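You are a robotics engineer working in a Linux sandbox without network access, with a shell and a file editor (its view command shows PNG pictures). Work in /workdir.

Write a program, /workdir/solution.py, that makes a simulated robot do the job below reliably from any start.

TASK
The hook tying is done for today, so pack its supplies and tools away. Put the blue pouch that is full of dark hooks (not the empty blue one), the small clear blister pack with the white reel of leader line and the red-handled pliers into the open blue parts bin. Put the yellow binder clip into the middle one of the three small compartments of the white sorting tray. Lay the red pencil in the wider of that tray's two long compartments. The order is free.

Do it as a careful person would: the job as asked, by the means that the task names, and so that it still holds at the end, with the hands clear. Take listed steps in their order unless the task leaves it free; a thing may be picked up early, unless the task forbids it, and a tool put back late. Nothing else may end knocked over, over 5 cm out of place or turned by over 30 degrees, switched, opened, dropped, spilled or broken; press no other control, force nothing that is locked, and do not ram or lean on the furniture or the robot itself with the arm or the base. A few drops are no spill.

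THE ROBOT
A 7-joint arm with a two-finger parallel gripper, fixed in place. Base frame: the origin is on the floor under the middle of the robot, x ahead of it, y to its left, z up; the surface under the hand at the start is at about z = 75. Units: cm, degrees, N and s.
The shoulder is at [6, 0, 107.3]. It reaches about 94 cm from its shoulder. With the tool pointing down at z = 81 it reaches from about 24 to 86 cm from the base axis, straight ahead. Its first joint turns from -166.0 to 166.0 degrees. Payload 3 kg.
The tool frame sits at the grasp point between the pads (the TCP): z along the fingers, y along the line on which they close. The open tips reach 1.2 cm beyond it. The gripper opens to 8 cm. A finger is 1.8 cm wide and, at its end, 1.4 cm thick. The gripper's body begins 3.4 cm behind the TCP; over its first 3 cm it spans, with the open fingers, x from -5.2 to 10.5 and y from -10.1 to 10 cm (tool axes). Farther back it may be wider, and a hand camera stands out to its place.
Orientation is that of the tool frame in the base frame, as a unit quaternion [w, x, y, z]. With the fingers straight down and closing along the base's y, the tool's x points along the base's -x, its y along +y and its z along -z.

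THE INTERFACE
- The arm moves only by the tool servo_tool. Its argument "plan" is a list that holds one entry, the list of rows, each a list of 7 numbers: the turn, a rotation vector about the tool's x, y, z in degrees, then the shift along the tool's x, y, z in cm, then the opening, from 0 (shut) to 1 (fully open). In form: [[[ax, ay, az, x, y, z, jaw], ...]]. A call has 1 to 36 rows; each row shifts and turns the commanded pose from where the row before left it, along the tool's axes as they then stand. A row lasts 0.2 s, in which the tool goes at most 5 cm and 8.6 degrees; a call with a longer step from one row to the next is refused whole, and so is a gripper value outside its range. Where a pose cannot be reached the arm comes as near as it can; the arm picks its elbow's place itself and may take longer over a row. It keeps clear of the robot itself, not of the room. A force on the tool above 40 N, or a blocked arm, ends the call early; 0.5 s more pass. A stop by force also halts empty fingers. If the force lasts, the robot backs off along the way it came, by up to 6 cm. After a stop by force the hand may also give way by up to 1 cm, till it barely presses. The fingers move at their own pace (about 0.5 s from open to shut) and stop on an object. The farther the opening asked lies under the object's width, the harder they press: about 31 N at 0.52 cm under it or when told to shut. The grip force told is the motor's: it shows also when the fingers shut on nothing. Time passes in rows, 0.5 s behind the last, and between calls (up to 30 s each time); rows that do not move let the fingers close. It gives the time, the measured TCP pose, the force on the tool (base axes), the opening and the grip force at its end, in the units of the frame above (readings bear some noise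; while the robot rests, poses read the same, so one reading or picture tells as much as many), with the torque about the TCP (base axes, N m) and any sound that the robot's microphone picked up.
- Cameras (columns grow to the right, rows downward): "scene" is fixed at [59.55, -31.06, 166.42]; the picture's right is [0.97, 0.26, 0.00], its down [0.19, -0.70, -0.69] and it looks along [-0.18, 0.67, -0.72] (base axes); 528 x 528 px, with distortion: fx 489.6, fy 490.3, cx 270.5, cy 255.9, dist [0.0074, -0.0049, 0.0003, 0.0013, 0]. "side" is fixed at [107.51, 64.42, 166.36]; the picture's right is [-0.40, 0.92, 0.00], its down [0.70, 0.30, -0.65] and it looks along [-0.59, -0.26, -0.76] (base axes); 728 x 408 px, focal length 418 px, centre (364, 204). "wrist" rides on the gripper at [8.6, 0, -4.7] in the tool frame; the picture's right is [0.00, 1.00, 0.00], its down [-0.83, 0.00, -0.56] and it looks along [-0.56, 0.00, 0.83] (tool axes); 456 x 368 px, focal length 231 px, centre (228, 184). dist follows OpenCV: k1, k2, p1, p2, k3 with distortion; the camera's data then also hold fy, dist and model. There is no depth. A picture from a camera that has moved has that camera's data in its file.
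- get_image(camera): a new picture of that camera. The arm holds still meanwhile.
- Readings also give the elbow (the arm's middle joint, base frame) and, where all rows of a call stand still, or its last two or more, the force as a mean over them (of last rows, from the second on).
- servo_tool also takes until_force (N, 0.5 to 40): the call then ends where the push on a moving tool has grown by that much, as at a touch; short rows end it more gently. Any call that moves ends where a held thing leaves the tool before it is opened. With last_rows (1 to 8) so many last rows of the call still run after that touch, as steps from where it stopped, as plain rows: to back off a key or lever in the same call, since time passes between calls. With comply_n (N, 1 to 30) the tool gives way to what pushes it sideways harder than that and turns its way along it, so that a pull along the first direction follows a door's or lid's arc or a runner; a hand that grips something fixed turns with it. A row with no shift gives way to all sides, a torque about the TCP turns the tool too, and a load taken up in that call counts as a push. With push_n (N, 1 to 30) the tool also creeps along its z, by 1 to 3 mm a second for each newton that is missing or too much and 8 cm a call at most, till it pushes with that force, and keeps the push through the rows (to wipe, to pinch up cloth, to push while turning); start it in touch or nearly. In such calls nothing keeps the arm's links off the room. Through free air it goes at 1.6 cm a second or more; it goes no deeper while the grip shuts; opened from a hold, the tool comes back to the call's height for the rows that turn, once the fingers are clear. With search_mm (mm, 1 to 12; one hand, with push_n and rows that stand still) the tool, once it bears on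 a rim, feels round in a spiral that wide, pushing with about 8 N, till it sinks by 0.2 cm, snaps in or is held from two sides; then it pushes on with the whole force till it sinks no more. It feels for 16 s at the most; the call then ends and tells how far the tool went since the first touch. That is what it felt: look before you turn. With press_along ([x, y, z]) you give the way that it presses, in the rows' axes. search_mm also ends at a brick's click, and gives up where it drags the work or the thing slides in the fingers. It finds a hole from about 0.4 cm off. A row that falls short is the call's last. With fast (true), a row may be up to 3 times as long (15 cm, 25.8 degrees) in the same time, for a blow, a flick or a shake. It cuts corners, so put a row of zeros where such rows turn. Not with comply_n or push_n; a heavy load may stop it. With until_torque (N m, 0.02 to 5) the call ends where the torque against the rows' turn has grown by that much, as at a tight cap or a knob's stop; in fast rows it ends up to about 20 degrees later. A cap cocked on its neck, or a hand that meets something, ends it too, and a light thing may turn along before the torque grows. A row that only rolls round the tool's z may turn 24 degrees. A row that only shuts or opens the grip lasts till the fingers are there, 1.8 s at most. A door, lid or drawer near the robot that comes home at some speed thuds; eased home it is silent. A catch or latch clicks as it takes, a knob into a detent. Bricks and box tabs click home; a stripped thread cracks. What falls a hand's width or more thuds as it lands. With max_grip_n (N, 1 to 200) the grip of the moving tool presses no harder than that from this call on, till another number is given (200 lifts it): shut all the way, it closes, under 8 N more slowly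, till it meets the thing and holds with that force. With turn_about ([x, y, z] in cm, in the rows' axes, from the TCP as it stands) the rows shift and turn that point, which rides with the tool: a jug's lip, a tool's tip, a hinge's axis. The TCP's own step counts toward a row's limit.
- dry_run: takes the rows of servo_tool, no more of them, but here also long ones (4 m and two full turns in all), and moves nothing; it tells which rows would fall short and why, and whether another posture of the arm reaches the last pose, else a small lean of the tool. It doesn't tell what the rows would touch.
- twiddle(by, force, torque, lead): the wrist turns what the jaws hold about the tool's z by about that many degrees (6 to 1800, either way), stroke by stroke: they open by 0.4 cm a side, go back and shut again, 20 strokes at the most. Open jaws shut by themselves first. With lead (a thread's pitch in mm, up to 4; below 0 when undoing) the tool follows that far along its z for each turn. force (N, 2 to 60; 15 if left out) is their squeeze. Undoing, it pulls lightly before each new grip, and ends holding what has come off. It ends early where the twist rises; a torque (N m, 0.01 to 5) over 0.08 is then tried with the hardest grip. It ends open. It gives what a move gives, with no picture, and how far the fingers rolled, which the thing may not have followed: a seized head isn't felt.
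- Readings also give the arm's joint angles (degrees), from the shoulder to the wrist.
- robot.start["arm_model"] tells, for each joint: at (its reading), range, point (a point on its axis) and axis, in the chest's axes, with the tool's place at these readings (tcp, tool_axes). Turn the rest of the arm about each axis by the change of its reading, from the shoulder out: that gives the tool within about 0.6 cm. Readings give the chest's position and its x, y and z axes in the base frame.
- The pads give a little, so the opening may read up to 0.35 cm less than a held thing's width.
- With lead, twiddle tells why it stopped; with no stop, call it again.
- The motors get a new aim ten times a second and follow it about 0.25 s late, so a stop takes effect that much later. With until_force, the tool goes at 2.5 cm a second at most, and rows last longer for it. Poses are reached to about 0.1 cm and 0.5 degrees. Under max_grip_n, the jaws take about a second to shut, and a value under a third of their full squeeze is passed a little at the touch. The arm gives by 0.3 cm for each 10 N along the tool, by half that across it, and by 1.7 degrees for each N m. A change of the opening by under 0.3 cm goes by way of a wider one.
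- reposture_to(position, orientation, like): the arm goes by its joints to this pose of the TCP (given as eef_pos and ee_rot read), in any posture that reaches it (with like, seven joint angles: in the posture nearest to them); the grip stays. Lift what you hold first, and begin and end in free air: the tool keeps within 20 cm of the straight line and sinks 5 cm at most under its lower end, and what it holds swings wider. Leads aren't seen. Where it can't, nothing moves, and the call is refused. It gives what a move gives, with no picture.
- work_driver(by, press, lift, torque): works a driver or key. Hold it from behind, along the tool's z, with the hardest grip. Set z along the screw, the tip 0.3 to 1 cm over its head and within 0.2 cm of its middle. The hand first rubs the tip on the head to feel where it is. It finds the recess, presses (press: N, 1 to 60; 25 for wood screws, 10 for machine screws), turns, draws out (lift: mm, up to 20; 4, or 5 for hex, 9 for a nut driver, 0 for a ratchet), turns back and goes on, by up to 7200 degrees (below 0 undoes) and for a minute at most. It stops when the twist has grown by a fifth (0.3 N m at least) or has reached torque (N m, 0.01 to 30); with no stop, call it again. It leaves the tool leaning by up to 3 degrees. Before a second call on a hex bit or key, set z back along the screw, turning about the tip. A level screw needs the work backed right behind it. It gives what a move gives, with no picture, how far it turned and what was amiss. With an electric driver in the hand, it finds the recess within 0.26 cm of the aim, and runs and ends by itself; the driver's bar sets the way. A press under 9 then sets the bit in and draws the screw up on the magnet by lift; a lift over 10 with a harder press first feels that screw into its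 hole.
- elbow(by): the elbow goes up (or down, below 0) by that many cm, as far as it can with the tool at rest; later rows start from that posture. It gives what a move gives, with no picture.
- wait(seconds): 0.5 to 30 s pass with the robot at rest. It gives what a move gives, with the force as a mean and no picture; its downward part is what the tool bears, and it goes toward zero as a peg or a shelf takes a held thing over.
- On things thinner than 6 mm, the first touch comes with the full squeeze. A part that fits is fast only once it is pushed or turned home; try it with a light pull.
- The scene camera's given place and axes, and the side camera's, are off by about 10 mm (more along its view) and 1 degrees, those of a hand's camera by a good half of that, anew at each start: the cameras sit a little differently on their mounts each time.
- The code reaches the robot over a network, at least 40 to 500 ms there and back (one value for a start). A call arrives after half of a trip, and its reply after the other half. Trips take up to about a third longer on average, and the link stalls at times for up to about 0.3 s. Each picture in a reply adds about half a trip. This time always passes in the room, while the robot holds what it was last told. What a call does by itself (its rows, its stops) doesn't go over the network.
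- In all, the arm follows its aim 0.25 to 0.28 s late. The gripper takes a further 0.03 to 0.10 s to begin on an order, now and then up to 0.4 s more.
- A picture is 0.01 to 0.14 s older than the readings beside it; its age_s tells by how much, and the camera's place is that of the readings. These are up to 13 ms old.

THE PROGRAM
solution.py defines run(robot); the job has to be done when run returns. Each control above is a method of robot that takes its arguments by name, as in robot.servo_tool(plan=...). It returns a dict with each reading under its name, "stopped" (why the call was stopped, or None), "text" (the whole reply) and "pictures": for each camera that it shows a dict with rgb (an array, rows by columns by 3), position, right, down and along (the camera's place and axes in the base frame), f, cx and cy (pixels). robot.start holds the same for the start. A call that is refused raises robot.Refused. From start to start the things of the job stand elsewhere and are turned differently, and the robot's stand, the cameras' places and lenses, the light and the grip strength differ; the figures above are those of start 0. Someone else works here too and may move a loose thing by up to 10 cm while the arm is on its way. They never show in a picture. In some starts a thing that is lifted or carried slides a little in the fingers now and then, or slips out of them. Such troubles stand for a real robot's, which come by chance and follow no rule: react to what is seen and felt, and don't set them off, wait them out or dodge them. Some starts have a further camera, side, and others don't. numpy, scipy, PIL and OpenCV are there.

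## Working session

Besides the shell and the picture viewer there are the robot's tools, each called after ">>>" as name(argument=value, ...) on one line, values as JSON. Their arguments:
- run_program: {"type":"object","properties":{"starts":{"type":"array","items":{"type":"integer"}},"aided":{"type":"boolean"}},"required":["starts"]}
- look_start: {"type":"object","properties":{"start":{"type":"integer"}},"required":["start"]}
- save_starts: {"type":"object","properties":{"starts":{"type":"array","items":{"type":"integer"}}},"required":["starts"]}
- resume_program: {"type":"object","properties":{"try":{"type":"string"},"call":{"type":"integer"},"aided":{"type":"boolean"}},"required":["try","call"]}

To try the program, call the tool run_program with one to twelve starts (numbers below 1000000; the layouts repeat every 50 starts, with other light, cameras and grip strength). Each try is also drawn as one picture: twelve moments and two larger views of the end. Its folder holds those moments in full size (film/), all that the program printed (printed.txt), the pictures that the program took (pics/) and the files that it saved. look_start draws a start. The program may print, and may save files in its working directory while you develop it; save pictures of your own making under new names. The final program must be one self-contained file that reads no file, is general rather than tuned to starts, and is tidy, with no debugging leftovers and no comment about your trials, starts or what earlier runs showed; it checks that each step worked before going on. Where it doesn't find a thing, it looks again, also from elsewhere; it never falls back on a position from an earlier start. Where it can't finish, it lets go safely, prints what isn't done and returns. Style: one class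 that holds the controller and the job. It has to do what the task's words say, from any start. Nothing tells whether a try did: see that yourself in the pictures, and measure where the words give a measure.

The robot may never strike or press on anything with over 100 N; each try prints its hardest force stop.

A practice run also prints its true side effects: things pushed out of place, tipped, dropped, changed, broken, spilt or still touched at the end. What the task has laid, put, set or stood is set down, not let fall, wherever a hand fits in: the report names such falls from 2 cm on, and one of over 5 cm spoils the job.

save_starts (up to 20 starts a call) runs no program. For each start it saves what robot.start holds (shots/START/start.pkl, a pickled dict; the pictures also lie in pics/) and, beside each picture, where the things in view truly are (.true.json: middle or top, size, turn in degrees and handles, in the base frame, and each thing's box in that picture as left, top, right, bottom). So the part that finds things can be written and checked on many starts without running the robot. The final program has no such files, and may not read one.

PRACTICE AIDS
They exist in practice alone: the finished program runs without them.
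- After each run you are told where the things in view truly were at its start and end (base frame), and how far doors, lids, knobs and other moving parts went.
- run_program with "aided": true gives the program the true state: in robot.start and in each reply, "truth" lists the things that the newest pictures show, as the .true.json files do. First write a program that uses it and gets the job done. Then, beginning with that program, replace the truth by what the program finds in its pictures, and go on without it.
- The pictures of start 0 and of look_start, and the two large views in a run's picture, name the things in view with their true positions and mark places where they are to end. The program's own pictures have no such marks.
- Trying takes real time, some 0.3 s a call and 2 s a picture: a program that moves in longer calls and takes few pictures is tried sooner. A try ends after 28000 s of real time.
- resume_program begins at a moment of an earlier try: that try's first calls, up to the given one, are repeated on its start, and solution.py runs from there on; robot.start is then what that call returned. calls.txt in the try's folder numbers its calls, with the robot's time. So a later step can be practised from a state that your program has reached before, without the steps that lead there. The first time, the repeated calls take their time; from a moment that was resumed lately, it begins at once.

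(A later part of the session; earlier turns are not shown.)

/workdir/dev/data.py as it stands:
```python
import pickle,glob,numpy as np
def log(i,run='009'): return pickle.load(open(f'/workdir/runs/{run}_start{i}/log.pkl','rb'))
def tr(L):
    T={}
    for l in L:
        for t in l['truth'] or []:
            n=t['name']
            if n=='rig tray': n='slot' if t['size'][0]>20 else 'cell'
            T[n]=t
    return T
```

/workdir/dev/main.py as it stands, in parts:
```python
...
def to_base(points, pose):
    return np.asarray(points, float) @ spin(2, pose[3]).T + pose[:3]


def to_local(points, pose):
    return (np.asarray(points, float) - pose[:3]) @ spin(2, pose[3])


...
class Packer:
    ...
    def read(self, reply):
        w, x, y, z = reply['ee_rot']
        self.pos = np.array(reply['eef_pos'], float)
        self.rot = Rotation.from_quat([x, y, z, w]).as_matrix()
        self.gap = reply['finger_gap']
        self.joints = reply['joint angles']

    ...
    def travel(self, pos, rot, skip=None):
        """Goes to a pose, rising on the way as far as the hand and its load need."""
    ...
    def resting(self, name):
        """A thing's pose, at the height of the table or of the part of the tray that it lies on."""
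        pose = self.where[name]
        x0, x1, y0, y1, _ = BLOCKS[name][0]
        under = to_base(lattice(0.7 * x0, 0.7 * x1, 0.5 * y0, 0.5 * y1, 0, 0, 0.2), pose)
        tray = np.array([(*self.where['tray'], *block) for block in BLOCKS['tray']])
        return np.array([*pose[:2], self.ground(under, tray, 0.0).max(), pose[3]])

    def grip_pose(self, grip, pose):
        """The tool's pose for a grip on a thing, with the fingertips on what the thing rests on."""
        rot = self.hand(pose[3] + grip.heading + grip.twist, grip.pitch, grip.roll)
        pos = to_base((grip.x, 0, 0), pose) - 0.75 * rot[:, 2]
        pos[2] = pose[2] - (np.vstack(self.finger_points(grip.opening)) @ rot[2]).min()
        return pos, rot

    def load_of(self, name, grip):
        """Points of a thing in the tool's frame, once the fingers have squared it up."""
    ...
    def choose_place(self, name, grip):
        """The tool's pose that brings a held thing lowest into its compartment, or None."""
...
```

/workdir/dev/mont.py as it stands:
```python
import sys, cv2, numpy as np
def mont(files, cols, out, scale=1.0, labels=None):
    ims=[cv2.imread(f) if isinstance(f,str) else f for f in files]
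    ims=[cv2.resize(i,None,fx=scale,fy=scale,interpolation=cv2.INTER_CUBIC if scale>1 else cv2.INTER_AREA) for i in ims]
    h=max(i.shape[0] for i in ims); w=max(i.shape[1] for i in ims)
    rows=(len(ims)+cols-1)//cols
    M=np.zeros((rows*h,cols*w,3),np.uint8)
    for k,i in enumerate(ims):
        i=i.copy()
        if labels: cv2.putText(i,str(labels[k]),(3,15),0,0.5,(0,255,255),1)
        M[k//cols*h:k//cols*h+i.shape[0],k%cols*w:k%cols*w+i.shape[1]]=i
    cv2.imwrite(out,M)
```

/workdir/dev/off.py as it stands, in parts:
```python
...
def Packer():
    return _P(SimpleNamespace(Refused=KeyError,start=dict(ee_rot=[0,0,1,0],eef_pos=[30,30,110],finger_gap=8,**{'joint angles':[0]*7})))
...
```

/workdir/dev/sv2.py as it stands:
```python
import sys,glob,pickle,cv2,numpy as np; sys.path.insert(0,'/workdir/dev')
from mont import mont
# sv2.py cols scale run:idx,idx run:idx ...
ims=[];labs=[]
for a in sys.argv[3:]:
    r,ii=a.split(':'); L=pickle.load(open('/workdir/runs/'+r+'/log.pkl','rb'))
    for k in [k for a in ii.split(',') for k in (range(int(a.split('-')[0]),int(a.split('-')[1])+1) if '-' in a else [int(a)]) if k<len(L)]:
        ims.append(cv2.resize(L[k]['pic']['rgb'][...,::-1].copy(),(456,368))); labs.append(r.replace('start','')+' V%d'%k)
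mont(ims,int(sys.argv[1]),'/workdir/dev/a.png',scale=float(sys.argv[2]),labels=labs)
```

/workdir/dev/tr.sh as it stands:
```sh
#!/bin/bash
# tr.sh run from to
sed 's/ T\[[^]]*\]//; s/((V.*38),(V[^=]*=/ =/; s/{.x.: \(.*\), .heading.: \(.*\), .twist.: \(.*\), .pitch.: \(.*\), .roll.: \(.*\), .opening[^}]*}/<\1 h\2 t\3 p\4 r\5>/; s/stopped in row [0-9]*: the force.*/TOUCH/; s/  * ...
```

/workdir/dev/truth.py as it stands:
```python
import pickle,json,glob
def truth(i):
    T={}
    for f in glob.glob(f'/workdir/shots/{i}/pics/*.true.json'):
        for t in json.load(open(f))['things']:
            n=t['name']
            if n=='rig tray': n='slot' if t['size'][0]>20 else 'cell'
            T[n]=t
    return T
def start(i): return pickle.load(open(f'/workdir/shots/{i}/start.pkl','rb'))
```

```bash
cd /workdir; sed -n 343,392p /tmp/t23.txt | cut -c1-150; echo ...; sed -n 488,560p /tmp/t23.txt | cut -c1-150
```

```text
> pick(clip,<0 h0 t0 p10 r0>)
 #273 t528 p[41.67, -4.14, 85.29] g5.49 F[-0.4, 0.6, -0.2] q[-26, -1, 19, 157, 5, 33, 12] 
 #275 t531 p[41.64, -4.09, 79.82] g4.59 F[0.4, -0.6, -0.7] q[-29, 10, 20, 156, -3, 23, 17] 
 #277 t533 p[41.62, -4.09, 77.37] g4.59 F[-0.2, 0.5, 0.0] q[-27, 15, 17, 155, -7, 19, 19] 
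 #278 t535 p[41.62, -4.12, 76.5] g4.59 F[0.1, 0.7, 1.1] q[-26, 17, 16, 155, -9, 18, 20] 
 #279 t536 p[41.63, -4.13, 76.62] g4.59 F[-1.2, -0.2, -0.4] q[-26, 17, 16, 155, -9, 18, 20] 
 #280 t538 p[41.62, -4.13, 76.61] g2.41 F[-0.3, 0.2, -0.3] q[-26, 17, 16, 155, -9, 18, 20] 
 #281 t539 p[41.55, -4.1, 78.54] g2.41 F[0.8, -0.1, -0.1] q[-28, 13, 19, 156, -5, 21, 18] 
#282 t543 p[50.8, 29.74, 84.94] g2.41 F[0.2, 0.3, -0.3] q[6, 21, 26, 129, -17, 32, 62] 
elbow #283 t544 p[50.81, 29.72, 84.95] g2.41 F[0.5, 0.2, 0.1] q[6, 21, 26, 129, -17, 32, 62] ['out of reach, approached as far as the arm can: row 1']
#284 t546 p[50.81, 29.72, 84.95] g5.43 F[0.9, -0.3, 0.6] q[6, 21, 26, 129, -17, 32, 62] 
#285 t547 p[50.81, 29.72, 84.95] g0.00 F[0.0, 0.0, 0.0] q[6, 21, 26, 129, -17, 32, 62] 
> recover(clip)
 #286 t548 p[50.81, 29.72, 84.95] g0.00 F[-0.5, -0.4, 0.0] q[6, 21, 26, 129, -17, 32, 62] 
 #287 t550 p[50.81, 29.73, 84.95] g0.62 F[-0.4, 0.1, 0.4] q[6, 21, 26, 129, -17, 32, 62] 
 #288 t552 p[50.76, 29.69, 90.9] g0.62 F[0.0, -1.3, -0.1] q[3, 13, 29, 129, -10, 38, 57] 
> find(tray)
 #289 t554 p[54.02, 45.7, 95.19] g7.98 F[0.2, -0.2, -0.4] q[10, 45, 35, 78, 3, 81, 57] 
 elbow #290 t556 p[54.04, 45.66, 95.16] g7.98 F[-0.1, 0.1, 0.0] q[11, 45, 35, 78, 4, 81, 56] ['out of reach, approached as far as the arm can: row 1']
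 match(tray,V94,[ 49.75 46.71 75. 253.35],14) = (1.00,[ 49.75 46.74 74.97 253.3 ])
find = True
> find(clip)
 #292 t559 p[53.1, 20.78, 92.23] g7.98 F[0.0, -0.4, 1.2] q[-11, 24, 30, 111, 7, 75, 33] 
 elbow #293 t560 p[53.09, 20.83, 92.24] g7.98 F[-0.6, 0.2, 0.1] q[3, 22, 15, 111, 13, 76, 28] ['out of reach, approached as far as the arm can: row 1'
 match(clip,V95,[ 48.71 22. 74.95 337.32],14) = (1.01,[ 51.26 29.48 75. 345.03])
 #295 t564 p[49.16, 30.21, 95.59] g7.98 F[-0.1, 0.3, -0.1] q[12, 10, 19, 122, 8, 58, 43] 
 match(clip,V96,[ 51.26 29.48 75. 345.03],14) = (0.96,[ 51.19 29.62 75. 345.08])
find = True
> choose_grip(clip)
> drag_free(clip)
 choose_drag(clip) = ([50.99 28.85 76.38],R,[-2.49 -4.33 0. ])
 #297 t567 p[51.14, 29.02, 85.29] g0.01 F[-0.7, -0.7, 0.3] q[16, 19, 16, 129, -10, 31, 40] 
 #298 t569 p[51.11, 28.99, 79.52] g0.01 F[-0.2, -0.4, 0.7] q[18, 27, 12, 128, -14, 25, 43] 
 #299 t572 p[51.15, 28.95, 77.69] g0.01 F[-1.1, 0.1, 0.3] q[19, 30, 11, 127, -15, 23, 43] TOUCH
 #300 t574 p[51.09, 28.96, 77.61] g0.01 F[-0.7, -0.5, 2.4] q[19, 30, 11, 128, -15, 23, 44] 
 #301 t579 p[48.51, 24.69, 77.46] g0.01 F[-0.8, -0.1, -0.7] q[16, 26, 11, 136, -15, 18, 42] 
 #302 t580 p[48.46, 24.71, 79.48] g0.01 F[-0.1, -0.6, 0.1] q[15, 22, 12, 137, -14, 20, 40] 
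> recover(clip)
 #303 t582 p[48.46, 24.71, 79.48] g0.62 F[-0.6, -0.4, 0.3] q[15, 22, 12, 137, -14, 20, 40] 
 #304 t584 p[48.49, 24.77, 85.45] g0.62 F[-0.3, 0.5, 0.1] q[12, 13, 16, 139, -8, 28, 36] 
> find(tray)
 #305 t586 p[54.29, 47.01, 95.27] g7.98 F[0.5, 0.5, -0.7] q[24, 51, 23, 61, 4, 95, 42] 
 match(tray,V97,[ 49.75 46.74 74.97 253.3 ],14) = (1.00,[ 49.74 46.72 74.95 253.27])
find = True
> find(clip)
 #307 t589 p[54.37, 27.68, 92.35] g7.98 F[0.3, 0.1, 0.2] q[6, 31, 21, 97, 4, 83, 26] 
 match(clip,V98,[ 49.94 27.46 75. 345.08],14) = (0.99,[ 51.3 29.54 75. 343.44])
find = True
> choose_grip(clip)
> drag_free(clip)
...
 choose_place(pencil,<6 h0 t0 p10 r0>) = ([53.47 51.78 79.54],R)
choose_grip = <6 h0 t0 p10 r0>
> pick(pencil,<6 h0 t0 p10 r0>)
 #365 t714 p[84.74, -8.8, 85.29] g2.57 F[-1.5, -0.4, 0.7] q[-7, 62, 6, 53, -16, 64, -91] 
 #367 t716 p[84.76, -8.65, 79.61] g2.57 F[-0.8, 0.2, -0.2] q[-7, 68, 5, 51, -17, 60, -90] 
 #369 t718 p[84.69, -8.66, 77.32] g2.57 F[-0.3, -0.5, -0.4] q[-7, 70, 5, 49, -17, 59, -90] 
 #370 t720 p[84.68, -8.63, 76.36] g2.57 F[0.3, 0.3, 0.5] q[-7, 72, 5, 48, -17, 59, -90] 
 #371 t722 p[84.68, -8.63, 76.36] g2.57 F[-0.3, 0.1, 0.8] q[-7, 72, 5, 48, -17, 59, -90] 
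 #372 t723 p[84.68, -8.63, 76.36] g0.64 F[-0.3, -0.6, -0.3] q[-6, 72, 5, 48, -17, 59, -90] 
 #373 t725 p[84.72, -8.74, 78.46] g0.64 F[-0.3, 0.0, -0.3] q[-7, 69, 5, 50, -17, 59, -90] 
#374 t730 p[58.05, 34.92, 84.71] g0.64 F[0.1, -0.6, -0.1] q[21, 31, 13, 110, -11, 39, -26] 
#375 t731 p[58.06, 34.94, 84.73] g3.65 F[-0.8, 0.0, 0.4] q[21, 31, 13, 110, -11, 39, -26] 
#376 t732 p[58.06, 34.94, 84.73] g0.00 F[0.5, 0.3, 0.0] q[21, 31, 13, 110, -11, 39, -26] 
> recover(pencil)
 #377 t734 p[58.06, 34.94, 84.73] g0.00 F[-0.5, -0.2, -0.5] q[21, 31, 13, 110, -11, 39, -26] 
 #378 t735 p[58.06, 34.94, 84.73] g1.20 F[0.5, 0.5, -0.4] q[21, 31, 13, 110, -11, 39, -26] 
 #379 t737 p[58.06, 34.95, 90.82] g1.20 F[-0.1, 0.3, -0.7] q[20, 25, 14, 109, -9, 45, -27] 
> find(tray)
 #380 t740 p[50.12, 51.48, 95.08] g7.96 F[-0.3, -0.1, 1.3] q[48, 54, 12, 51, -26, 104, -28] 
 match(tray,V112,[ 49.78 46.72 74.94 253.3 ],14) = (1.00,[ 49.78 46.71 74.97 253.27])
find = True
> find(pencil)
 #382 t743 p[62.28, 32.61, 92.09] g7.96 F[0.4, -1.2, 1.3] q[31, 41, 8, 79, -30, 85, -38] 
 match(pencil,V113,[61.9 27.92 75.39 94.44],14) = (0.97,[55.98 29.43 75. 67.82])
 #384 t745 p[55.9, 27.22, 95.52] g7.96 F[0.8, 0.7, -0.7] q[19, 16, 13, 114, -18, 60, -44] 
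 match(pencil,V114,[55.98 29.43 75. 67.82],14) = (0.97,[55.97 29.55 75. 67.72])
find = True
> choose_grip(pencil)
 choose_place(pencil,<-6 h180 t45 p0 r0>) = ([53.41 51.57 79.77],R)
choose_grip = <-6 h180 t45 p0 r0>
> pick(pencil,<-6 h180 t45 p0 r0>)
 #386 t761 p[53.73, 24.26, 85.16] g4.40 F[0.2, 0.2, -0.1] q[30, 18, -2, 130, 1, 31, 93] 
 #388 t763 p[53.57, 24.2, 79.49] g4.40 F[0.6, 0.8, 0.0] q[29, 26, -2, 129, 2, 24, 92] 
 #390 t766 p[53.63, 24.19, 77.0] g4.40 F[0.1, -1.0, 1.0] q[29, 30, -2, 128, 2, 21, 92] 
 #391 t768 p[53.66, 24.2, 76.24] g4.40 F[-0.3, -0.7, 1.5] q[29, 31, -2, 128, 2, 20, 92] 
 #392 t769 p[53.66, 24.2, 76.24] g4.40 F[-0.5, 0.3, 1.8] q[29, 31, -2, 128, 2, 20, 92] 
 #393 t771 p[53.66, 24.21, 76.27] g0.54 F[0.6, 0.2, 1.9] q[29, 31, -1, 128, 3, 20, 92] ['heard: thud']
 #394 t772 p[53.58, 24.2, 78.2] g0.54 F[0.0, -0.5, 0.1] q[29, 28, -2, 129, 2, 22, 92] 
> deliver(pencil,<-6 h180 t45 p0 r0>)
 choose_place(pencil,<-6 h180 t45 p0 r0>) = ([53.41 51.57 79.77],R)
 #395 t778 p[53.65, 51.7, 84.56] g0.53 F[0.0, 0.0, 0.6] q[21, 43, 28, 98, -23, 32, -13] 
 elbow #396 t779 p[53.61, 51.78, 84.61] g0.53 F[-0.8, 0.2, -0.5] q[24, 42, 24, 99, -18, 32, -16] ['out of reach, approached as far as the arm can: row
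! deliver RuntimeError('the tray did not stay in place')
> recover(pencil)
 #398 t780 p[53.62, 51.77, 84.61] g0.53 F[-0.2, -0.2, 0.1] q[24, 42, 24, 99, -18, 32, -16] 
 #399 t782 p[53.55, 51.79, 87.53] g0.53 F[0.4, 0.8, 0.1] q[23, 39, 25, 99, -16, 34, -17] 
 #400 t788 p[53.59, 24.26, 81.12] g0.53 F[-0.1, 0.1, -0.4] q[34, 24, -7, 129, 6, 26, 90] 
 #401 t790 p[53.59, 24.25, 78.43] g0.53 F[0.8, -0.1, 0.6] q[34, 28, -6, 129, 7, 23, 89] TOUCH
 #402 t792 p[53.6, 24.26, 78.43] g1.76 F[-0.1, 0.1, -1.2] q[34, 28, -6, 129, 7, 23, 89] 
 #403 t794 p[53.55, 24.23, 84.41] g1.76 F[0.0, -0.2, -1.0] q[35, 19, -8, 130, 5, 29, 91] 
> find(tray)
 #404 t796 p[52.38, 43.18, 95.4] g7.95 F[-0.4, 1.1, 0.1] q[27, 22, 9, 108, 38, 54, 68] 
 match(tray,V118,[ 49.78 46.71 74.97 253.27],14) = (0.00,[35.98 47.91 75. 14. ])
 #406 t800 p[46.86, 45.69, 98.47] g7.95 F[0.3, -0.9, 0.7] q[34, 24, 13, 96, 0, 73, 25] 
 match(tray,V119,[ 49.78 46.71 74.97 253.27],14) = (0.00,[ 36.58 50.91 75. 112. ])
 > sweep()
 #408 t805 p[32.74, 54.31, 114.65] g7.95 F[0.1, -0.3, 1.1] q[47, 18, 29, 85, -32, 95, -54] 
 elbow #409 t806 p[32.7, 54.3, 114.63] g7.95 F[-0.9, 0.1, 0.0] q[47, 18, 29, 85, -32, 95, -54] ['out of reach, approached as far as the arm can: row 1
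 #411 t809 p[54.79, 35.45, 114.62] g7.95 F[0.0, -0.6, 0.2] q[29, 16, 17, 86, -28, 93, -56] 
 #413 t812 p[65.43, 8.27, 114.64] g7.95 F[0.2, 0.0, -0.6] q[12, 15, 4, 87, -25, 92, -58] 
 #415 t815 p[62.03, -20.61, 114.66] g7.95 F[0.7, -0.6, 0.8] q[-4, 14, -9, 88, -22, 90, -59] 
 sweep = ((V120,[32.79 53.69 75. ],38),(V121,[54.86 34.83 75. ],38),(V122,[65.49 7.81 75. ],38),(V123,[ 62.19 -21.03 75. ],38),(V124,[61.9 15.48 75. ]
 #419 t821 p[77.09, 10.91, 95.31] g7.95 F[-0.3, 0.7, -0.1] q[16, 56, 0, 49, -26, 96, -50] 
 match(tray,V126,[75.69 6.61 75. 84. ],14) = (0.00,[76.51 6.12 74.12 81.07])
 #421 t826 p[72.26, 7.34, 98.59] g7.95 F[0.5, 0.1, -0.6] q[6, 34, -2, 78, 5, 80, 14] 
 match(tray,V127,[75.69 6.61 75. 84. ],14) = (0.00,[75.81 6.24 74.26 81.23])
 #423 t829 p[36.61, 21.08, 95.46] g7.95 F[0.8, -0.1, 0.7] q[20, 0, 11, 135, 6, 78, 8] 
 match(tray,V128,[32.49 19.21 75. 98. ],14) = (0.00,[27.19 32.25 75. 92.14])
 #425 t832 p[32.24, 19.13, 98.81] g7.95 F[0.5, 0.4, -0.5] q[28, -20, 11, 150, -3, 70, -18] 
 match(tray,V129,[32.49 19.21 75. 98. ],14) = (0.00,[ 22.02 26.81 75. 180.1 ])
 #427 t837 p[33.94, -27.78, 95.37] g7.95 F[-0.7, 1.1, 0.7] q[-15, 3, -27, 130, -4, 79, -9] 
 elbow #428 t838 p[33.94, -27.84, 95.35] g7.95 F[-0.9, 0.8, 0.2] q[-15, 3, -27, 130, -4, 79, -9] ['out of reach, approached as far as the arm can: row
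 match(tray,V130,[ 30.39 -25.83 75. 161. ],14) = (0.00,[ 22.2 -31.42 75. 179.92])
```

View /workdir/runs/027_start23/film.png

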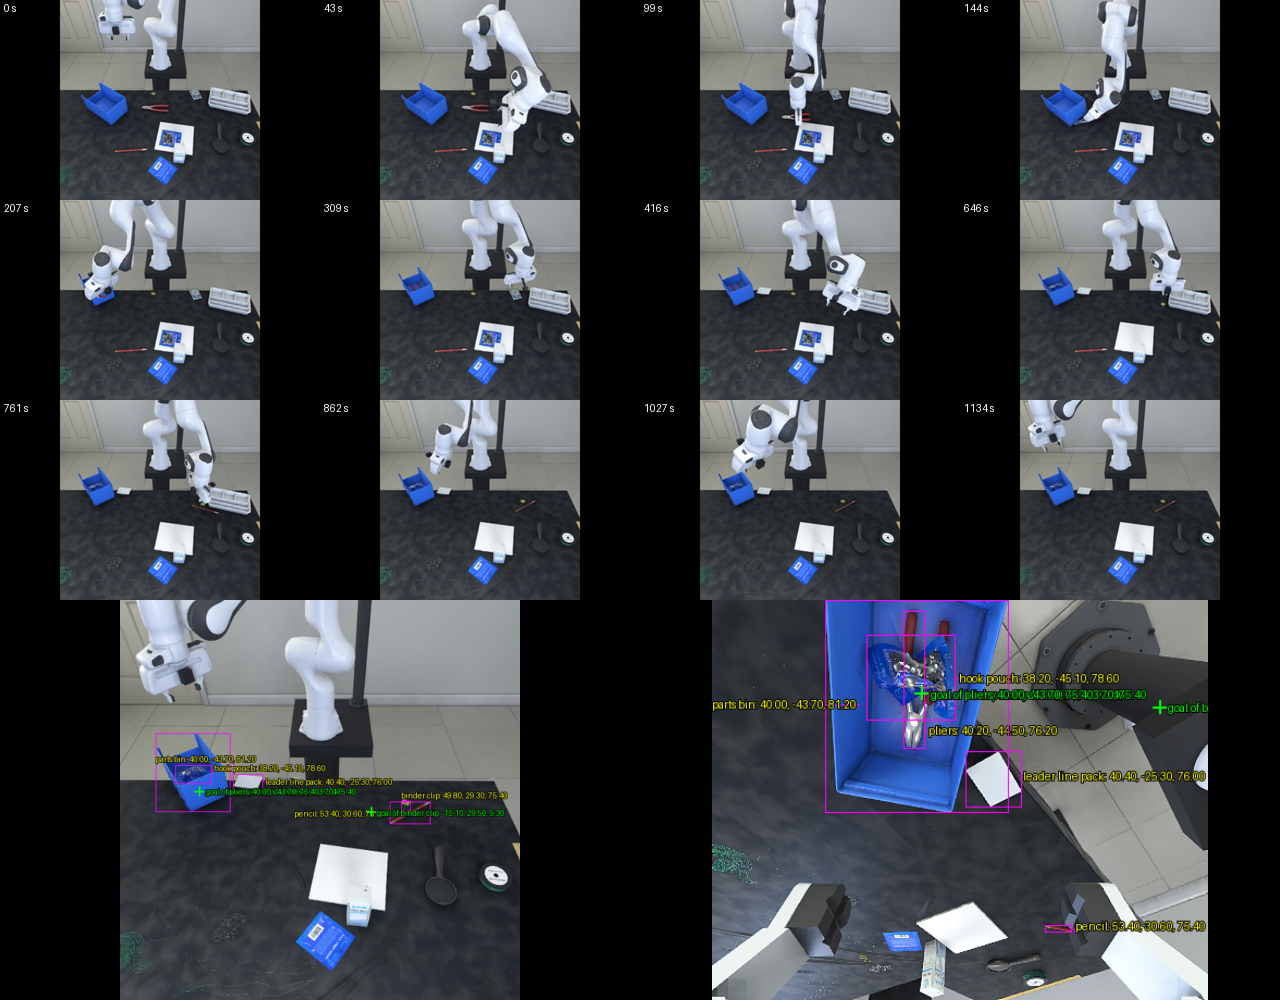

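```bash
cd /workdir; python dev/sv2.py 4 0.8 027_start23:96,114-117,118 027_start3:95-96
```

```text
(no output)
```

View /workdir/dev/a.png

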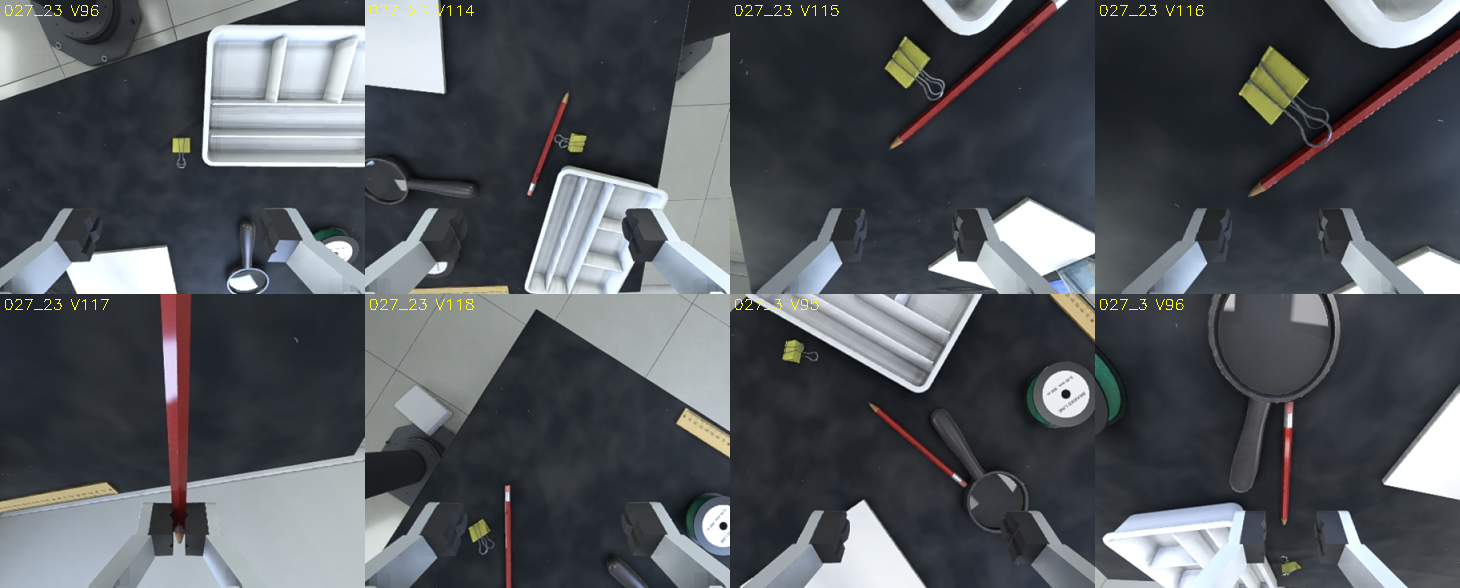

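```bash
cd /workdir; sed -n 216,275p /tmp/t23.txt | grep -n "match(pack\|match(bin" | cut -c1-150; W=170 dev/tr.sh 027_start3 > /tmp/t3.txt; grep -n "pack" /tmp/t3.txt | cut -c1-150 | head -50
```

```text
8: match(bin,V53,[ 40.21 -43.65 74.72 306.32],14) = (1.00,[ 40.22 -43.63 74.73 306.42])
12: match(pack,V54,[ 40.54 -21.89 74.97 105.9 ],14) = (0.58,[ 40.8 -25.24 75. 171.13])
14: match(pack,V55,[ 40.54 -21.89 74.97 105.9 ],14) = (0.62,[ 41.04 -24.72 75. 171.38])
16: match(pack,V56,[ 40.54 -21.89 74.97 105.9 ],14) = (0.58,[ 40.77 -25.25 75. 171.1 ])
18: match(pack,V57,[ 40.54 -21.89 74.97 105.9 ],14) = (0.63,[ 41.02 -24.72 75. 171.38])
29: match(pack,V64,[ 40.19 -25.28 75. 175. ],14) = (0.58,[ 40.86 -25.06 75. 171.44])
31: match(pack,V65,[ 40.19 -25.28 75. 175. ],14) = (0.61,[ 40.98 -24.54 75. 171.1 ])
33: match(pack,V66,[ 40.19 -25.28 75. 175. ],14) = (0.58,[ 40.79 -25.03 75. 171.4 ])
35: match(pack,V67,[ 40.19 -25.28 75. 175. ],14) = (0.61,[ 41.04 -24.52 75. 171.11])
37: match(pack,V68,[ 78.86 51.33 75. 105. ],14) = (0.52,[78.98 49.02 75. 45.41])
39: match(pack,V69,[ 78.86 51.33 75. 105. ],14) = (0.53,[78.92 49.4 75. 57.24])
41: match(pack,V70,[ 78.86 51.33 75. 105. ],14) = (0.52,[77.96 49.94 75. 49.13])
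43: match(pack,V71,[ 78.86 51.33 75. 105. ],14) = (0.53,[78.93 49.36 75. 57. ])
45: match(pack,V72,[ 90.9 23.48 75. 175. ],14) = (0.60,[82.99 16.13 75. 80.95])
47: match(pack,V73,[82.99 16.13 75. 80.95],14) = (0.51,[73.26 17.82 75. 81.17])
49: match(pack,V74,[73.26 17.82 75. 81.17],14) = (0.52,[ 71.99 16.56 75. 170.94])
51: match(pack,V75,[73.26 17.82 75. 81.17],14) = (0.52,[73.55 17.76 75. 81.33])
55: match(bin,V76,[ 40.22 -43.63 74.73 306.42],12) = (1.00,[ 40.2 -43.62 74.71 306.37])
59: match(bin,V77,[ 40.2 -43.62 74.71 306.37],12) = (1.00,[ 40.26 -43.62 74.76 306.42])
124:> find(pack)
126: match(pack,V30,[ 38.11 48.26 75. 133. ],14) = (0.95,[ 38.06 48.07 75. 132.32])
128:> choose_grip(pack)
129: choose_place(pack,<0 h90 t0 p0 r0>) = ([57.14 11.34 80.72],R)
131:> pick(pack,<0 h90 t0 p0 r0>)
142:> recover(pack)
150:> find(pack)
152: match(pack,V34,[ 48.32 31.69 74.92 132.5 ],14) = (0.95,[ 52.71 25.2 75. 133.95])
154: match(pack,V35,[ 52.71 25.2 75. 133.95],14) = (0.95,[ 52.7 25.06 75. 133.97])
156:> choose_grip(pack)
157: choose_place(pack,<0 h0 t0 p10 r0>) = ([57.29 11.44 81.49],R)
159:> pick(pack,<0 h0 t0 p10 r0>)
162:! pick RuntimeError('the pack did not stay in place')
163:> recover(pack)
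169:> find(pack)
171: match(pack,V39,[ 52.73 25.14 74.89 134.01],14) = (0.96,[ 52.76 25.1 75. 134.24])
173:> choose_grip(pack)
174: choose_place(pack,<0 h0 t0 p10 r0>) = ([57.34 11.41 81.4 ],R)
176:> pick(pack,<0 h0 t0 p10 r0>)
179:! pick RuntimeError('the pack did not stay in place')
180:> recover(pack)
186:> find(pack)
188: match(pack,V43,[ 52.77 25.12 74.91 134.17],14) = (0.96,[ 52.76 25.09 75. 134.16])
190:> choose_grip(pack)
191: choose_place(pack,<0 h0 t0 p10 r0>) = ([57.38 11.41 81.37],R)
193:> pick(pack,<0 h0 t0 p10 r0>)
196:! pick RuntimeError('the pack did not stay in place')
197:> recover(pack)
203:> find(pack)
205: match(pack,V47,[ 52.77 25.11 74.93 134.16],14) = (0.96,[ 52.76 25.09 75. 134.17])
207:> choose_grip(pack)
208: choose_place(pack,<0 h0 t0 p20 r0>) = ([57.38 11.46 82.07],R)
210:> pick(pack,<0 h0 t0 p20 r0>)
217:> deliver(pack,<0 h0 t0 p20 r0>)
218: choose_place(pack,<0 h0 t0 p20 r0>) = ([57.38 11.46 82.07],R)
223:> lies_in_place(pack)
226: shows_inside(pack,V51) = True
```

```bash
cd /workdir; python dev/sv2.py 4 0.8 027_start23:54,55,64,68 027_start3:35,36,37,49
```

```text
(no output)
```

View /workdir/dev/a.png

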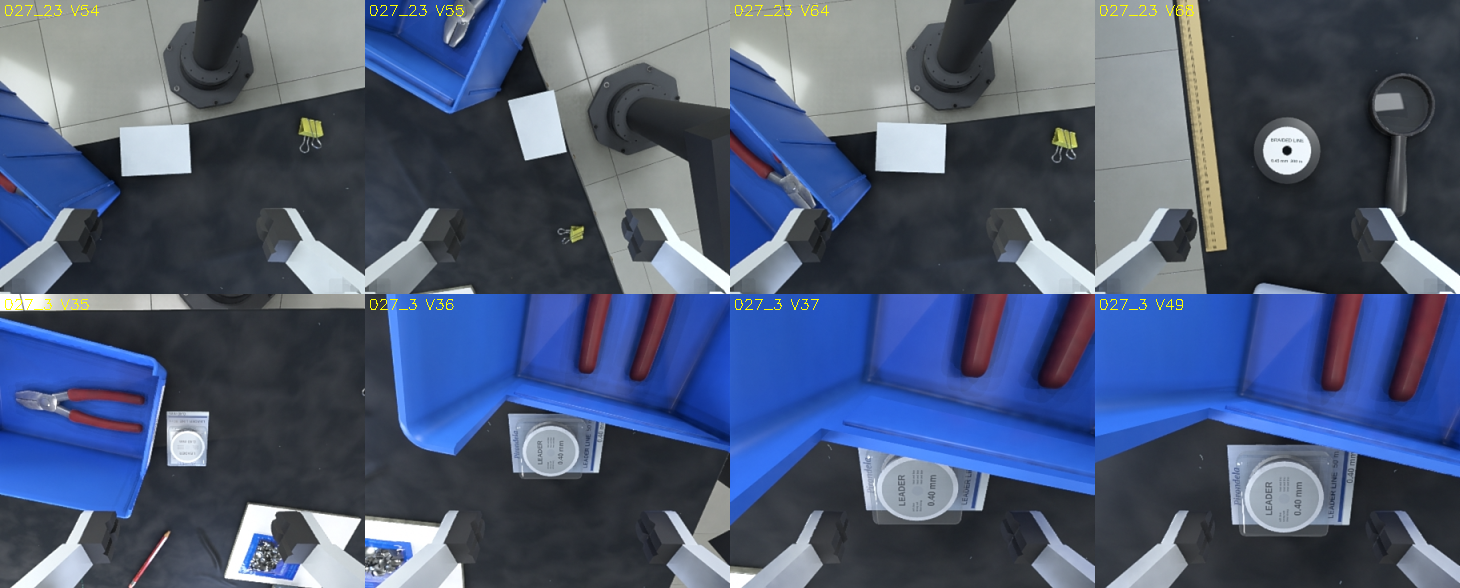

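```bash
cd /workdir; sed -n 122,150p /tmp/t23.txt | cut -c1-150; python - <<'E'
import pickle
L=pickle.load(open('runs/027_start23/log.pkl','rb'))
print([(i,l['tag']) for i,l in enumerate(L)][28:44])
E
python dev/sv2.py 4 0.8 027_start23:33-40
```

```text
find = True
> find(pliers)
 #94 t184 p[69.42, -23.21, 92.13] g8.02 F[-0.2, -0.4, -0.5] q[-34, 54, 14, 58, 8, 96, 36] 
 match(pliers,V30,[ 67.14 -19.31 75. 300.12],14) = (0.91,[ 67.45 -19.5 75. 281.25])
find = True
> choose_grip(pliers)
 choose_place(pliers,<-2.8 h180 t0 p20 r0>) = ([ 58.69 -31.67 85.2 ],R)
choose_grip = <-2.8 h180 t0 p20 r0>
> pick(pliers,<-2.8 h180 t0 p20 r0>)
 #96 t192 p[66.91, -16.39, 85.4] g8.02 F[0.1, -0.5, -0.2] q[-36, 32, 24, 111, -51, 40, -76] 
 #98 t195 p[67.0, -16.54, 80.0] g8.02 F[-0.4, -0.6, 0.1] q[-33, 38, 21, 109, -56, 37, -71] 
 #100 t197 p[67.0, -16.54, 77.53] g8.02 F[-0.3, 0.3, 0.7] q[-31, 41, 19, 108, -58, 36, -69] 
 #101 t199 p[66.92, -16.47, 76.66] g8.02 F[-0.2, 0.3, -0.1] q[-31, 42, 18, 107, -59, 35, -69] 
 #102 t200 p[66.93, -16.47, 76.68] g8.02 F[-0.4, 0.2, -0.2] q[-31, 42, 18, 107, -59, 35, -69] 
 #103 t202 p[66.93, -16.5, 76.68] g5.34 F[-0.7, 2.3, 0.0] q[-31, 42, 18, 107, -59, 35, -69] 
 #104 t203 p[66.96, -16.52, 78.66] g5.34 F[-0.3, 1.1, -2.2] q[-32, 40, 19, 108, -57, 36, -70] 
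> deliver(pliers,<-2.8 h180 t0 p20 r0>)
 choose_place(pliers,<-2.8 h180 t0 p20 r0>) = ([ 58.69 -31.67 85.2 ],R)
 #105 t207 p[58.72, -31.62, 93.41] g5.35 F[-0.3, -0.3, -2.3] q[-43, 24, 18, 107, -32, 58, -58] 
! deliver RuntimeError('the bin did not stay in place')
> recover(pliers)
 #107 t208 p[58.73, -31.6, 93.39] g5.35 F[-0.8, 1.2, -1.7] q[-43, 24, 18, 107, -32, 58, -58] 
 #108 t210 p[58.69, -31.65, 96.42] g5.35 F[0.5, -0.9, -1.1] q[-43, 21, 18, 106, -30, 61, -60] 
 #109 t214 p[67.01, -16.53, 81.7] g5.35 F[-0.3, 0.6, -2.5] q[-33, 36, 21, 110, -54, 38, -73] 
 #110 t217 p[66.91, -16.54, 76.93] g5.34 F[0.3, 0.8, -2.6] q[-32, 42, 19, 107, -59, 36, -68] TOUCH
 #111 t219 p[66.92, -16.53, 76.94] g6.60 F[0.1, 0.3, 1.1] q[-32, 42, 19, 107, -59, 36, -68] 
 #112 t221 p[66.85, -16.54, 82.96] g6.60 F[-0.6, 0.6, -0.9] q[-34, 35, 23, 111, -54, 39, -73] 
> find(bin)
 #113 t224 p[59.24, -29.62, 102.41] g7.99 F[0.4, 0.9, 0.4] q[-36, 17, 18, 105, -41, 70, -60] 
[(28, '#83'), (29, '#93'), (30, '#95'), (31, '#97'), (32, '#99'), (33, '#106'), (34, '#114'), (35, '#116'), (36, '#119'), (37, '#122'), (38, '#125'), (39, '#128'), (40, '#129'), (41, '#130'), (42, '#132'), (43, '#135')]
```

View /workdir/dev/a.png

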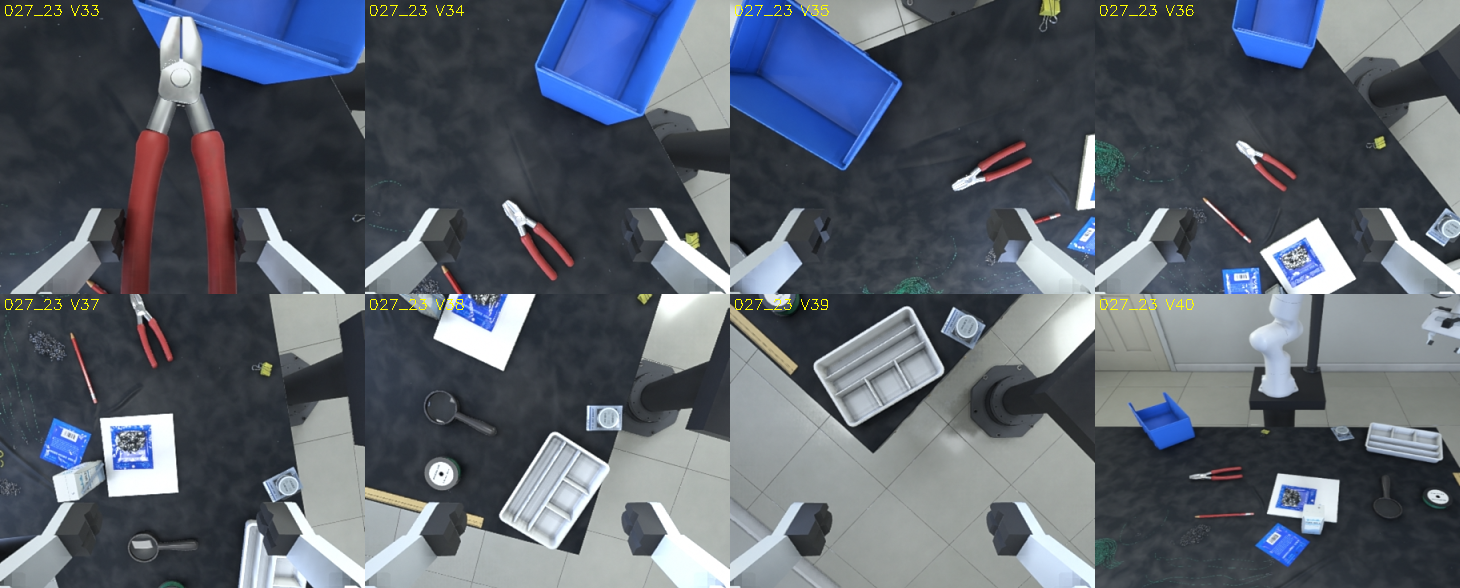

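```bash
cd /workdir; python dev/sv2.py 3 0.8 027_start23:30-32; cat > /tmp/a.py <<'E'
exec(open('/workdir/dev/off.py').read())
L=pickle.load(open('/workdir/runs/027_start23/log.pkl','rb'))
P=Packer(); P.where=L[32]['where']; print(P.where['bin'],P.where['pliers'])
print('head in bin frame',to_local(to_base([(8.6,0,0),(-8.6,0,0)],P.where['pliers']),P.where['bin']))
for i in (30,32,33): print([(t['name'],t.get('centre'),t.get('yaw')) for t in L[i]['truth'] if 'bin' in t['name'] or 'pliers' in t['name']])
g=SimpleNamespace(x=-2.8,heading=180,twist=0,pitch=20,roll=0,opening=8)
pos,rot=P.grip_pose(g,P.resting('pliers')); pos[2]+=2.25; P.aim=(pos,rot); P.load=P.load_of('pliers',g); P.jaw=0;P.gap=5.3
def fol(states,**k):
    for s in states: print(s)
P.follow=fol
p2,r2=P.choose_place('pliers',g); P.travel(np.r_[p2[:2],93.4],r2,skip='pliers')
E
python /tmp/a.py
```

```text
[ 57.12 -33.68  75.   321.91] [ 67.49 -19.55  75.08 281.3 ]
head in bin frame [[ 5.97 11.92  0.08]
 [-7.08 23.12  0.08]]
[('blue bin', None, -38.0), ('binder clip', [42.7, -4.8, 75.4], -23.0), ('pliers', [66.7, -19.7, 75.8], -79.0), ('parts bin', [57.1, -33.8, 81.2], -38.0)]
[('blue bin', None, -38.0), ('binder clip', [42.7, -4.8, 75.4], -23.0), ('pliers', [66.7, -19.7, 75.8], -79.0), ('parts bin', [57.1, -33.8, 81.2], -38.0)]
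[('blue bin', None, -54.0), ('binder clip', [42.7, -4.8, 75.4], -23.0), ('pliers', [56.4, -33.3, 91.0], -128.0), ('parts bin', [40.0, -43.7, 81.2], -54.0)]
[ 66.89 -16.55  91.11 -19.61  -3.92 101.3 ]
[ 65.98 -18.23  91.22 -19.18  -2.11  95.81]
[ 65.07 -19.91  91.29 -18.75  -0.31  90.32]
[ 64.16 -21.59  91.33 -18.32   1.5   84.84]
[ 63.25 -23.27  91.33 -17.89   3.31  79.35]
[ 62.34 -24.95  91.33 -17.46   5.11  73.86]
[ 61.43 -26.63  91.33 -17.03   6.92  68.38]
[ 60.51 -28.31  91.77 -16.6    8.72  62.89]
[ 59.6  -29.99  93.4  -16.17  10.53  57.4 ]
[ 58.69 -31.67  93.4  -15.74  12.34  51.91]
[ 58.69 -31.67  93.4  -15.74  12.34  51.91]
```

View /workdir/dev/a.png

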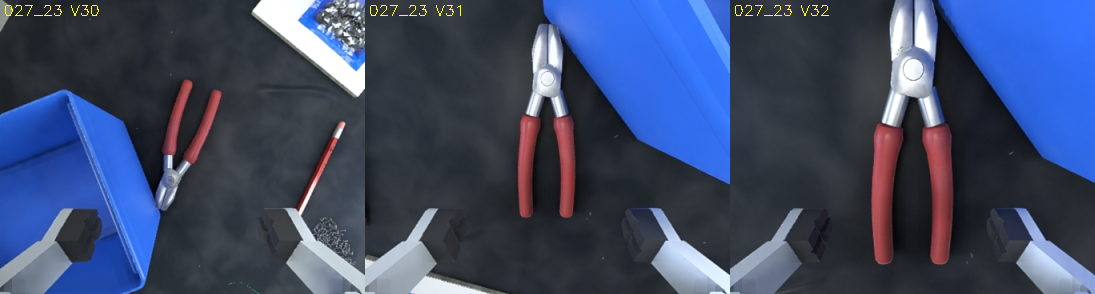

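```bash
cd /workdir; cp dev/main.py dev/main_v5.py; for r in runs/02[0-6]*; do dev/tr.sh $(basename $r) | grep "^> pick" | grep -v " t0 " | sed "s/^/$(basename $r) /"; done | head -30; cat dev/t19.py; W=170 dev/tr.sh 027_start26 > /tmp/t26.txt; grep -n "pencil" /tmp/t26.txt | cut -c1-130 | head -50
```

```text
020_start15 > pick(pliers,{'spot': (-1.5, 0), 'heading': 0, 'twist': 0, 'pitch': 10, 'roll': 0, 'opening': 8.0})
020_start15 > pick(pack,{'spot': (0, 0), 'heading': 90, 'twist': 0, 'pitch': 10, 'roll': 0, 'opening': 8.0})
020_start15 > pick(pouch,{'spot': (0, 0), 'heading': 210, 'twist': 0, 'pitch': 8, 'roll': 0, 'opening': 8.0})
020_start15 > pick(clip,{'spot': (0, 0), 'heading': 0, 'twist': 0, 'pitch': -10, 'roll': 0, 'opening': 4.6})
020_start15 > pick(pencil,{'spot': (6.0, 0), 'heading': 0, 'twist': 0, 'pitch': 0, 'roll': 0, 'opening': 2.6})
020_start16 > pick(pliers,{'spot': (-1.5, 0), 'heading': 0, 'twist': 0, 'pitch': 0, 'roll': 0, 'opening': 8.0})
020_start16 > pick(pliers,{'spot': (0.8, 0), 'heading': 0, 'twist': 0, 'pitch': 10, 'roll': 0, 'opening': 8.0})
020_start16 > pick(pack,{'spot': (0, 0), 'heading': 90, 'twist': 0, 'pitch': 0, 'roll': 0, 'opening': 8.0})
020_start16 > pick(pouch,{'spot': (0, 0), 'heading': 30, 'twist': 0, 'pitch': 0, 'roll': 0, 'opening': 8.0})
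020_start16 > pick(clip,{'spot': (0, 0), 'heading': 0, 'twist': 0, 'pitch': 10, 'roll': 0, 'opening': 4.6})
020_start16 > pick(pencil,{'spot': (-6.0, 0), 'heading': 180, 'twist': 0, 'pitch': 0, 'roll': 0, 'opening': 2.6})
020_start17 > pick(pliers,{'spot': (-1.5, 0), 'heading': 0, 'twist': -30, 'pitch': 20, 'roll': -6, 'opening': 8.0})
020_start17 > pick(pliers,{'spot': (0.8, 0), 'heading': 0, 'twist': 0, 'pitch': 0, 'roll': 0, 'opening': 8.0})
020_start17 > pick(pack,{'spot': (0, 0), 'heading': 90, 'twist': 0, 'pitch': 0, 'roll': 0, 'opening': 8.0})
020_start17 > pick(pouch,{'spot': (0, 0), 'heading': 210, 'twist': 0, 'pitch': 8, 'roll': 0, 'opening': 8.0})
020_start17 > pick(clip,{'spot': (0, 0), 'heading': 0, 'twist': 0, 'pitch': 0, 'roll': 0, 'opening': 4.6})
020_start17 > pick(pencil,{'spot': (-4.0, 0), 'heading': 0, 'twist': 15, 'pitch': 20, 'roll': 0, 'opening': 3.2})
020_start18 > pick(pliers,{'spot': (-0.3, 0), 'heading': 0, 'twist': 0, 'pitch': 0, 'roll': 0, 'opening': 8.0})
020_start18 > pick(pack,{'spot': (0, 0), 'heading': 270, 'twist': 0, 'pitch': 10, 'roll': 0, 'opening': 8.0})
020_start18 > pick(clip,{'spot': (0, 0), 'heading': 0, 'twist': 0, 'pitch': 0, 'roll': 0, 'opening': 4.6})
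020_start18 > pick(pencil,{'spot': (6.0, 0), 'heading': 0, 'twist': 0, 'pitch': -10, 'roll': 0, 'opening': 2.6})
020_start19 > pick(pliers,{'spot': (-1.5, 0), 'heading': 0, 'twist': 0, 'pitch': 0, 'roll': 0, 'opening': 8.0})
020_start19 > pick(pack,{'spot': (0, 0), 'heading': 90, 'twist': 0, 'pitch': 10, 'roll': 0, 'opening': 8.0})
020_start19 > pick(pack,{'spot': (0, 0), 'heading': 90, 'twist': 0, 'pitch': 10, 'roll': 0, 'opening': 8.0})
020_start19 > pick(pouch,{'spot': (0, 0), 'heading': 210, 'twist': 0, 'pitch': 16, 'roll': 0, 'opening': 8.0})
020_start19 > pick(clip,{'spot': (0, 0), 'heading': 0, 'twist': 0, 'pitch': 0, 'roll': 0, 'opening': 4.6})
020_start19 > pick(pencil,{'spot': (-6.0, 0), 'heading': 180, 'twist': 0, 'pitch': 0, 'roll': 0, 'opening': 2.6})
020_start20 > pick(pliers,{'spot': (-1.5, 0), 'heading': 0, 'twist': 0, 'pitch': 0, 'roll': 0, 'opening': 8.0})
020_start20 > pick(pack,{'spot': (0, 0), 'heading': 90, 'twist': 0, 'pitch': 0, 'roll': 0, 'opening': 8.0})
020_start20 > pick(pouch,{'spot': (0, 0), 'heading': 210, 'twist': 0, 'pitch': 16, 'roll': 0, 'opening': 8.0})
from off import *
from truth import truth
import time
rng=np.random.default_rng(int(sys.argv[1]))
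stat={}
for it in range(int(sys.argv[2])):
    i=rng.choice([0,1,2,3,4,5,6,7,8,9,10,11,13,14,15,16]); T=truth(i); P=Packer()
    for n in ('bin','tray'): P.where[n]=tpose(T,n)
    n=rng.choice(sys.argv[3].split(',')); c=GOALS[n][0]; src=tpose(T,n)
    x0,x1,y0,y1,h=BLOCKS[n][0]
    if n=='pliers': x1=8.6
    yaw=rng.uniform(0,360); g=rng.uniform(0.1,5); d=src[:3]-P.where[c][:3]; d=spin(2,rng.uniform(-25,25))@d/np.linalg.norm(d)
    blocks=P.obstacles()
    for r in np.arange(5,40,0.1):
        pose=np.r_[P.where[c][:3]+d*r,yaw]
        if P.ground(to_base(lattice(x0,x1,y0,y1,0,0,.4),pose),blocks,g).max()<75.1: break
    P.where[n]=pose; t0=time.time(); res=''
    for k in range(5):
        if P.choose_grip(n) is not None: res+='G'; break
        try: pos,rot,shift=P.choose_drag(n)
        except RuntimeError: res+='X'; break
        p=P.where[n]; tip=to_local(pos+TIP*rot[:,2],p); tip[2]=0; mv=shift@spin(2,p[3])
        side=n in SIDE_SPOTS and abs(tip[1])>1.5
        sl=mv*((1-.7/np.linalg.norm(mv)) if side else .3 if n in SIDE_SPOTS else .8)
        gy={'pliers':25,'pencil':25,'pack':10,'clip':2}[n]
        w=np.cross(tip,sl)[2]/(gy+tip@tip)
        P.where[n]=np.r_[to_base(sl-np.cross((0,0,w),tip),p),p[3]+np.degrees(w)]; res+='s' if side else 't'
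    if res!='G': stat.setdefault(str(n),[]).append((round(g,1),res,round(time.time()-t0)))
for n in stat: print(n,sorted(stat[n]))
376:> find(pencil)
378: match(pencil,V79,[60.23 37. 75. 28. ],14) = (0.94,[61.49 40.99 75. 0.78])
380:> choose_grip(pencil)
381: choose_place(pencil,<-6 h180 t0 p0 r0>) = ([ 4.67 67.84 79.8 ],R)
383:> pick(pencil,<-6 h180 t0 p0 r0>)
390:! pick RuntimeError('no proper hold on the pencil')
391:> recover(pencil)
398:> find(pencil)
400: match(pencil,V83,[61.42 41.04 75. 1.01],14) = (0.70,[60.61 40.97 75. 1.12])
402:> choose_grip(pencil)
403: choose_place(pencil,<-4 h180 t0 p0 r0>) = ([ 5.49 66.04 79.75],R)
405:> pick(pencil,<-4 h180 t0 p0 r0>)
412:! pick RuntimeError('no proper hold on the pencil')
413:> recover(pencil)
420:> find(pencil)
422: match(pencil,V87,[60.61 41.08 75. 1.51],14) = (0.94,[62.02 41.05 75. 1.97])
424:> choose_grip(pencil)
425: choose_place(pencil,<-6 h0 t0 p0 r0>) = ([ 9.15 57.36 79.82],R)
427:> pick(pencil,<-6 h0 t0 p0 r0>)
434:! pick RuntimeError('no proper hold on the pencil')
435:> recover(pencil)
442:> find(pencil)
444: match(pencil,V91,[62.04 40.99 75. 1.64],14) = (0.97,[61.79 40.75 75. 1.14])
446:> choose_grip(pencil)
447: choose_place(pencil,<-4 h0 t0 p0 r0>) = ([ 8.31 59.06 79.75],R)
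449:> pick(pencil,<-4 h0 t0 p0 r0>)
460:> recover(pencil)
468:> find(pencil)
470: match(pencil,V95,[31.42 56.13 75.58 1.27],14) = (0.79,[ 23.54 63.45 75. 102.69])
472: match(pencil,V96,[ 23.54 63.45 75. 102.69],14) = (0.84,[ 23.53 63.51 75. 102.3 ])
474:> choose_grip(pencil)
475: choose_place(pencil,<6 h0 t0 p0 r0>) = ([ 4.7 67.82 79.82],R)
477:> pick(pencil,<6 h0 t0 p0 r0>)
485:> deliver(pencil,<6 h0 t0 p0 r0>)
486: choose_place(pencil,<6 h0 t0 p0 r0>) = ([ 4.7 67.82 79.82],R)
491:> lies_in_place(pencil)
494: match(pencil,V100,[ 8.96 63.47 74.95 112.69],11,75.40) = (0.65,[ 6.85 63.15 75.4 113.12])
495: shows_inside(pencil,V100) = True
```

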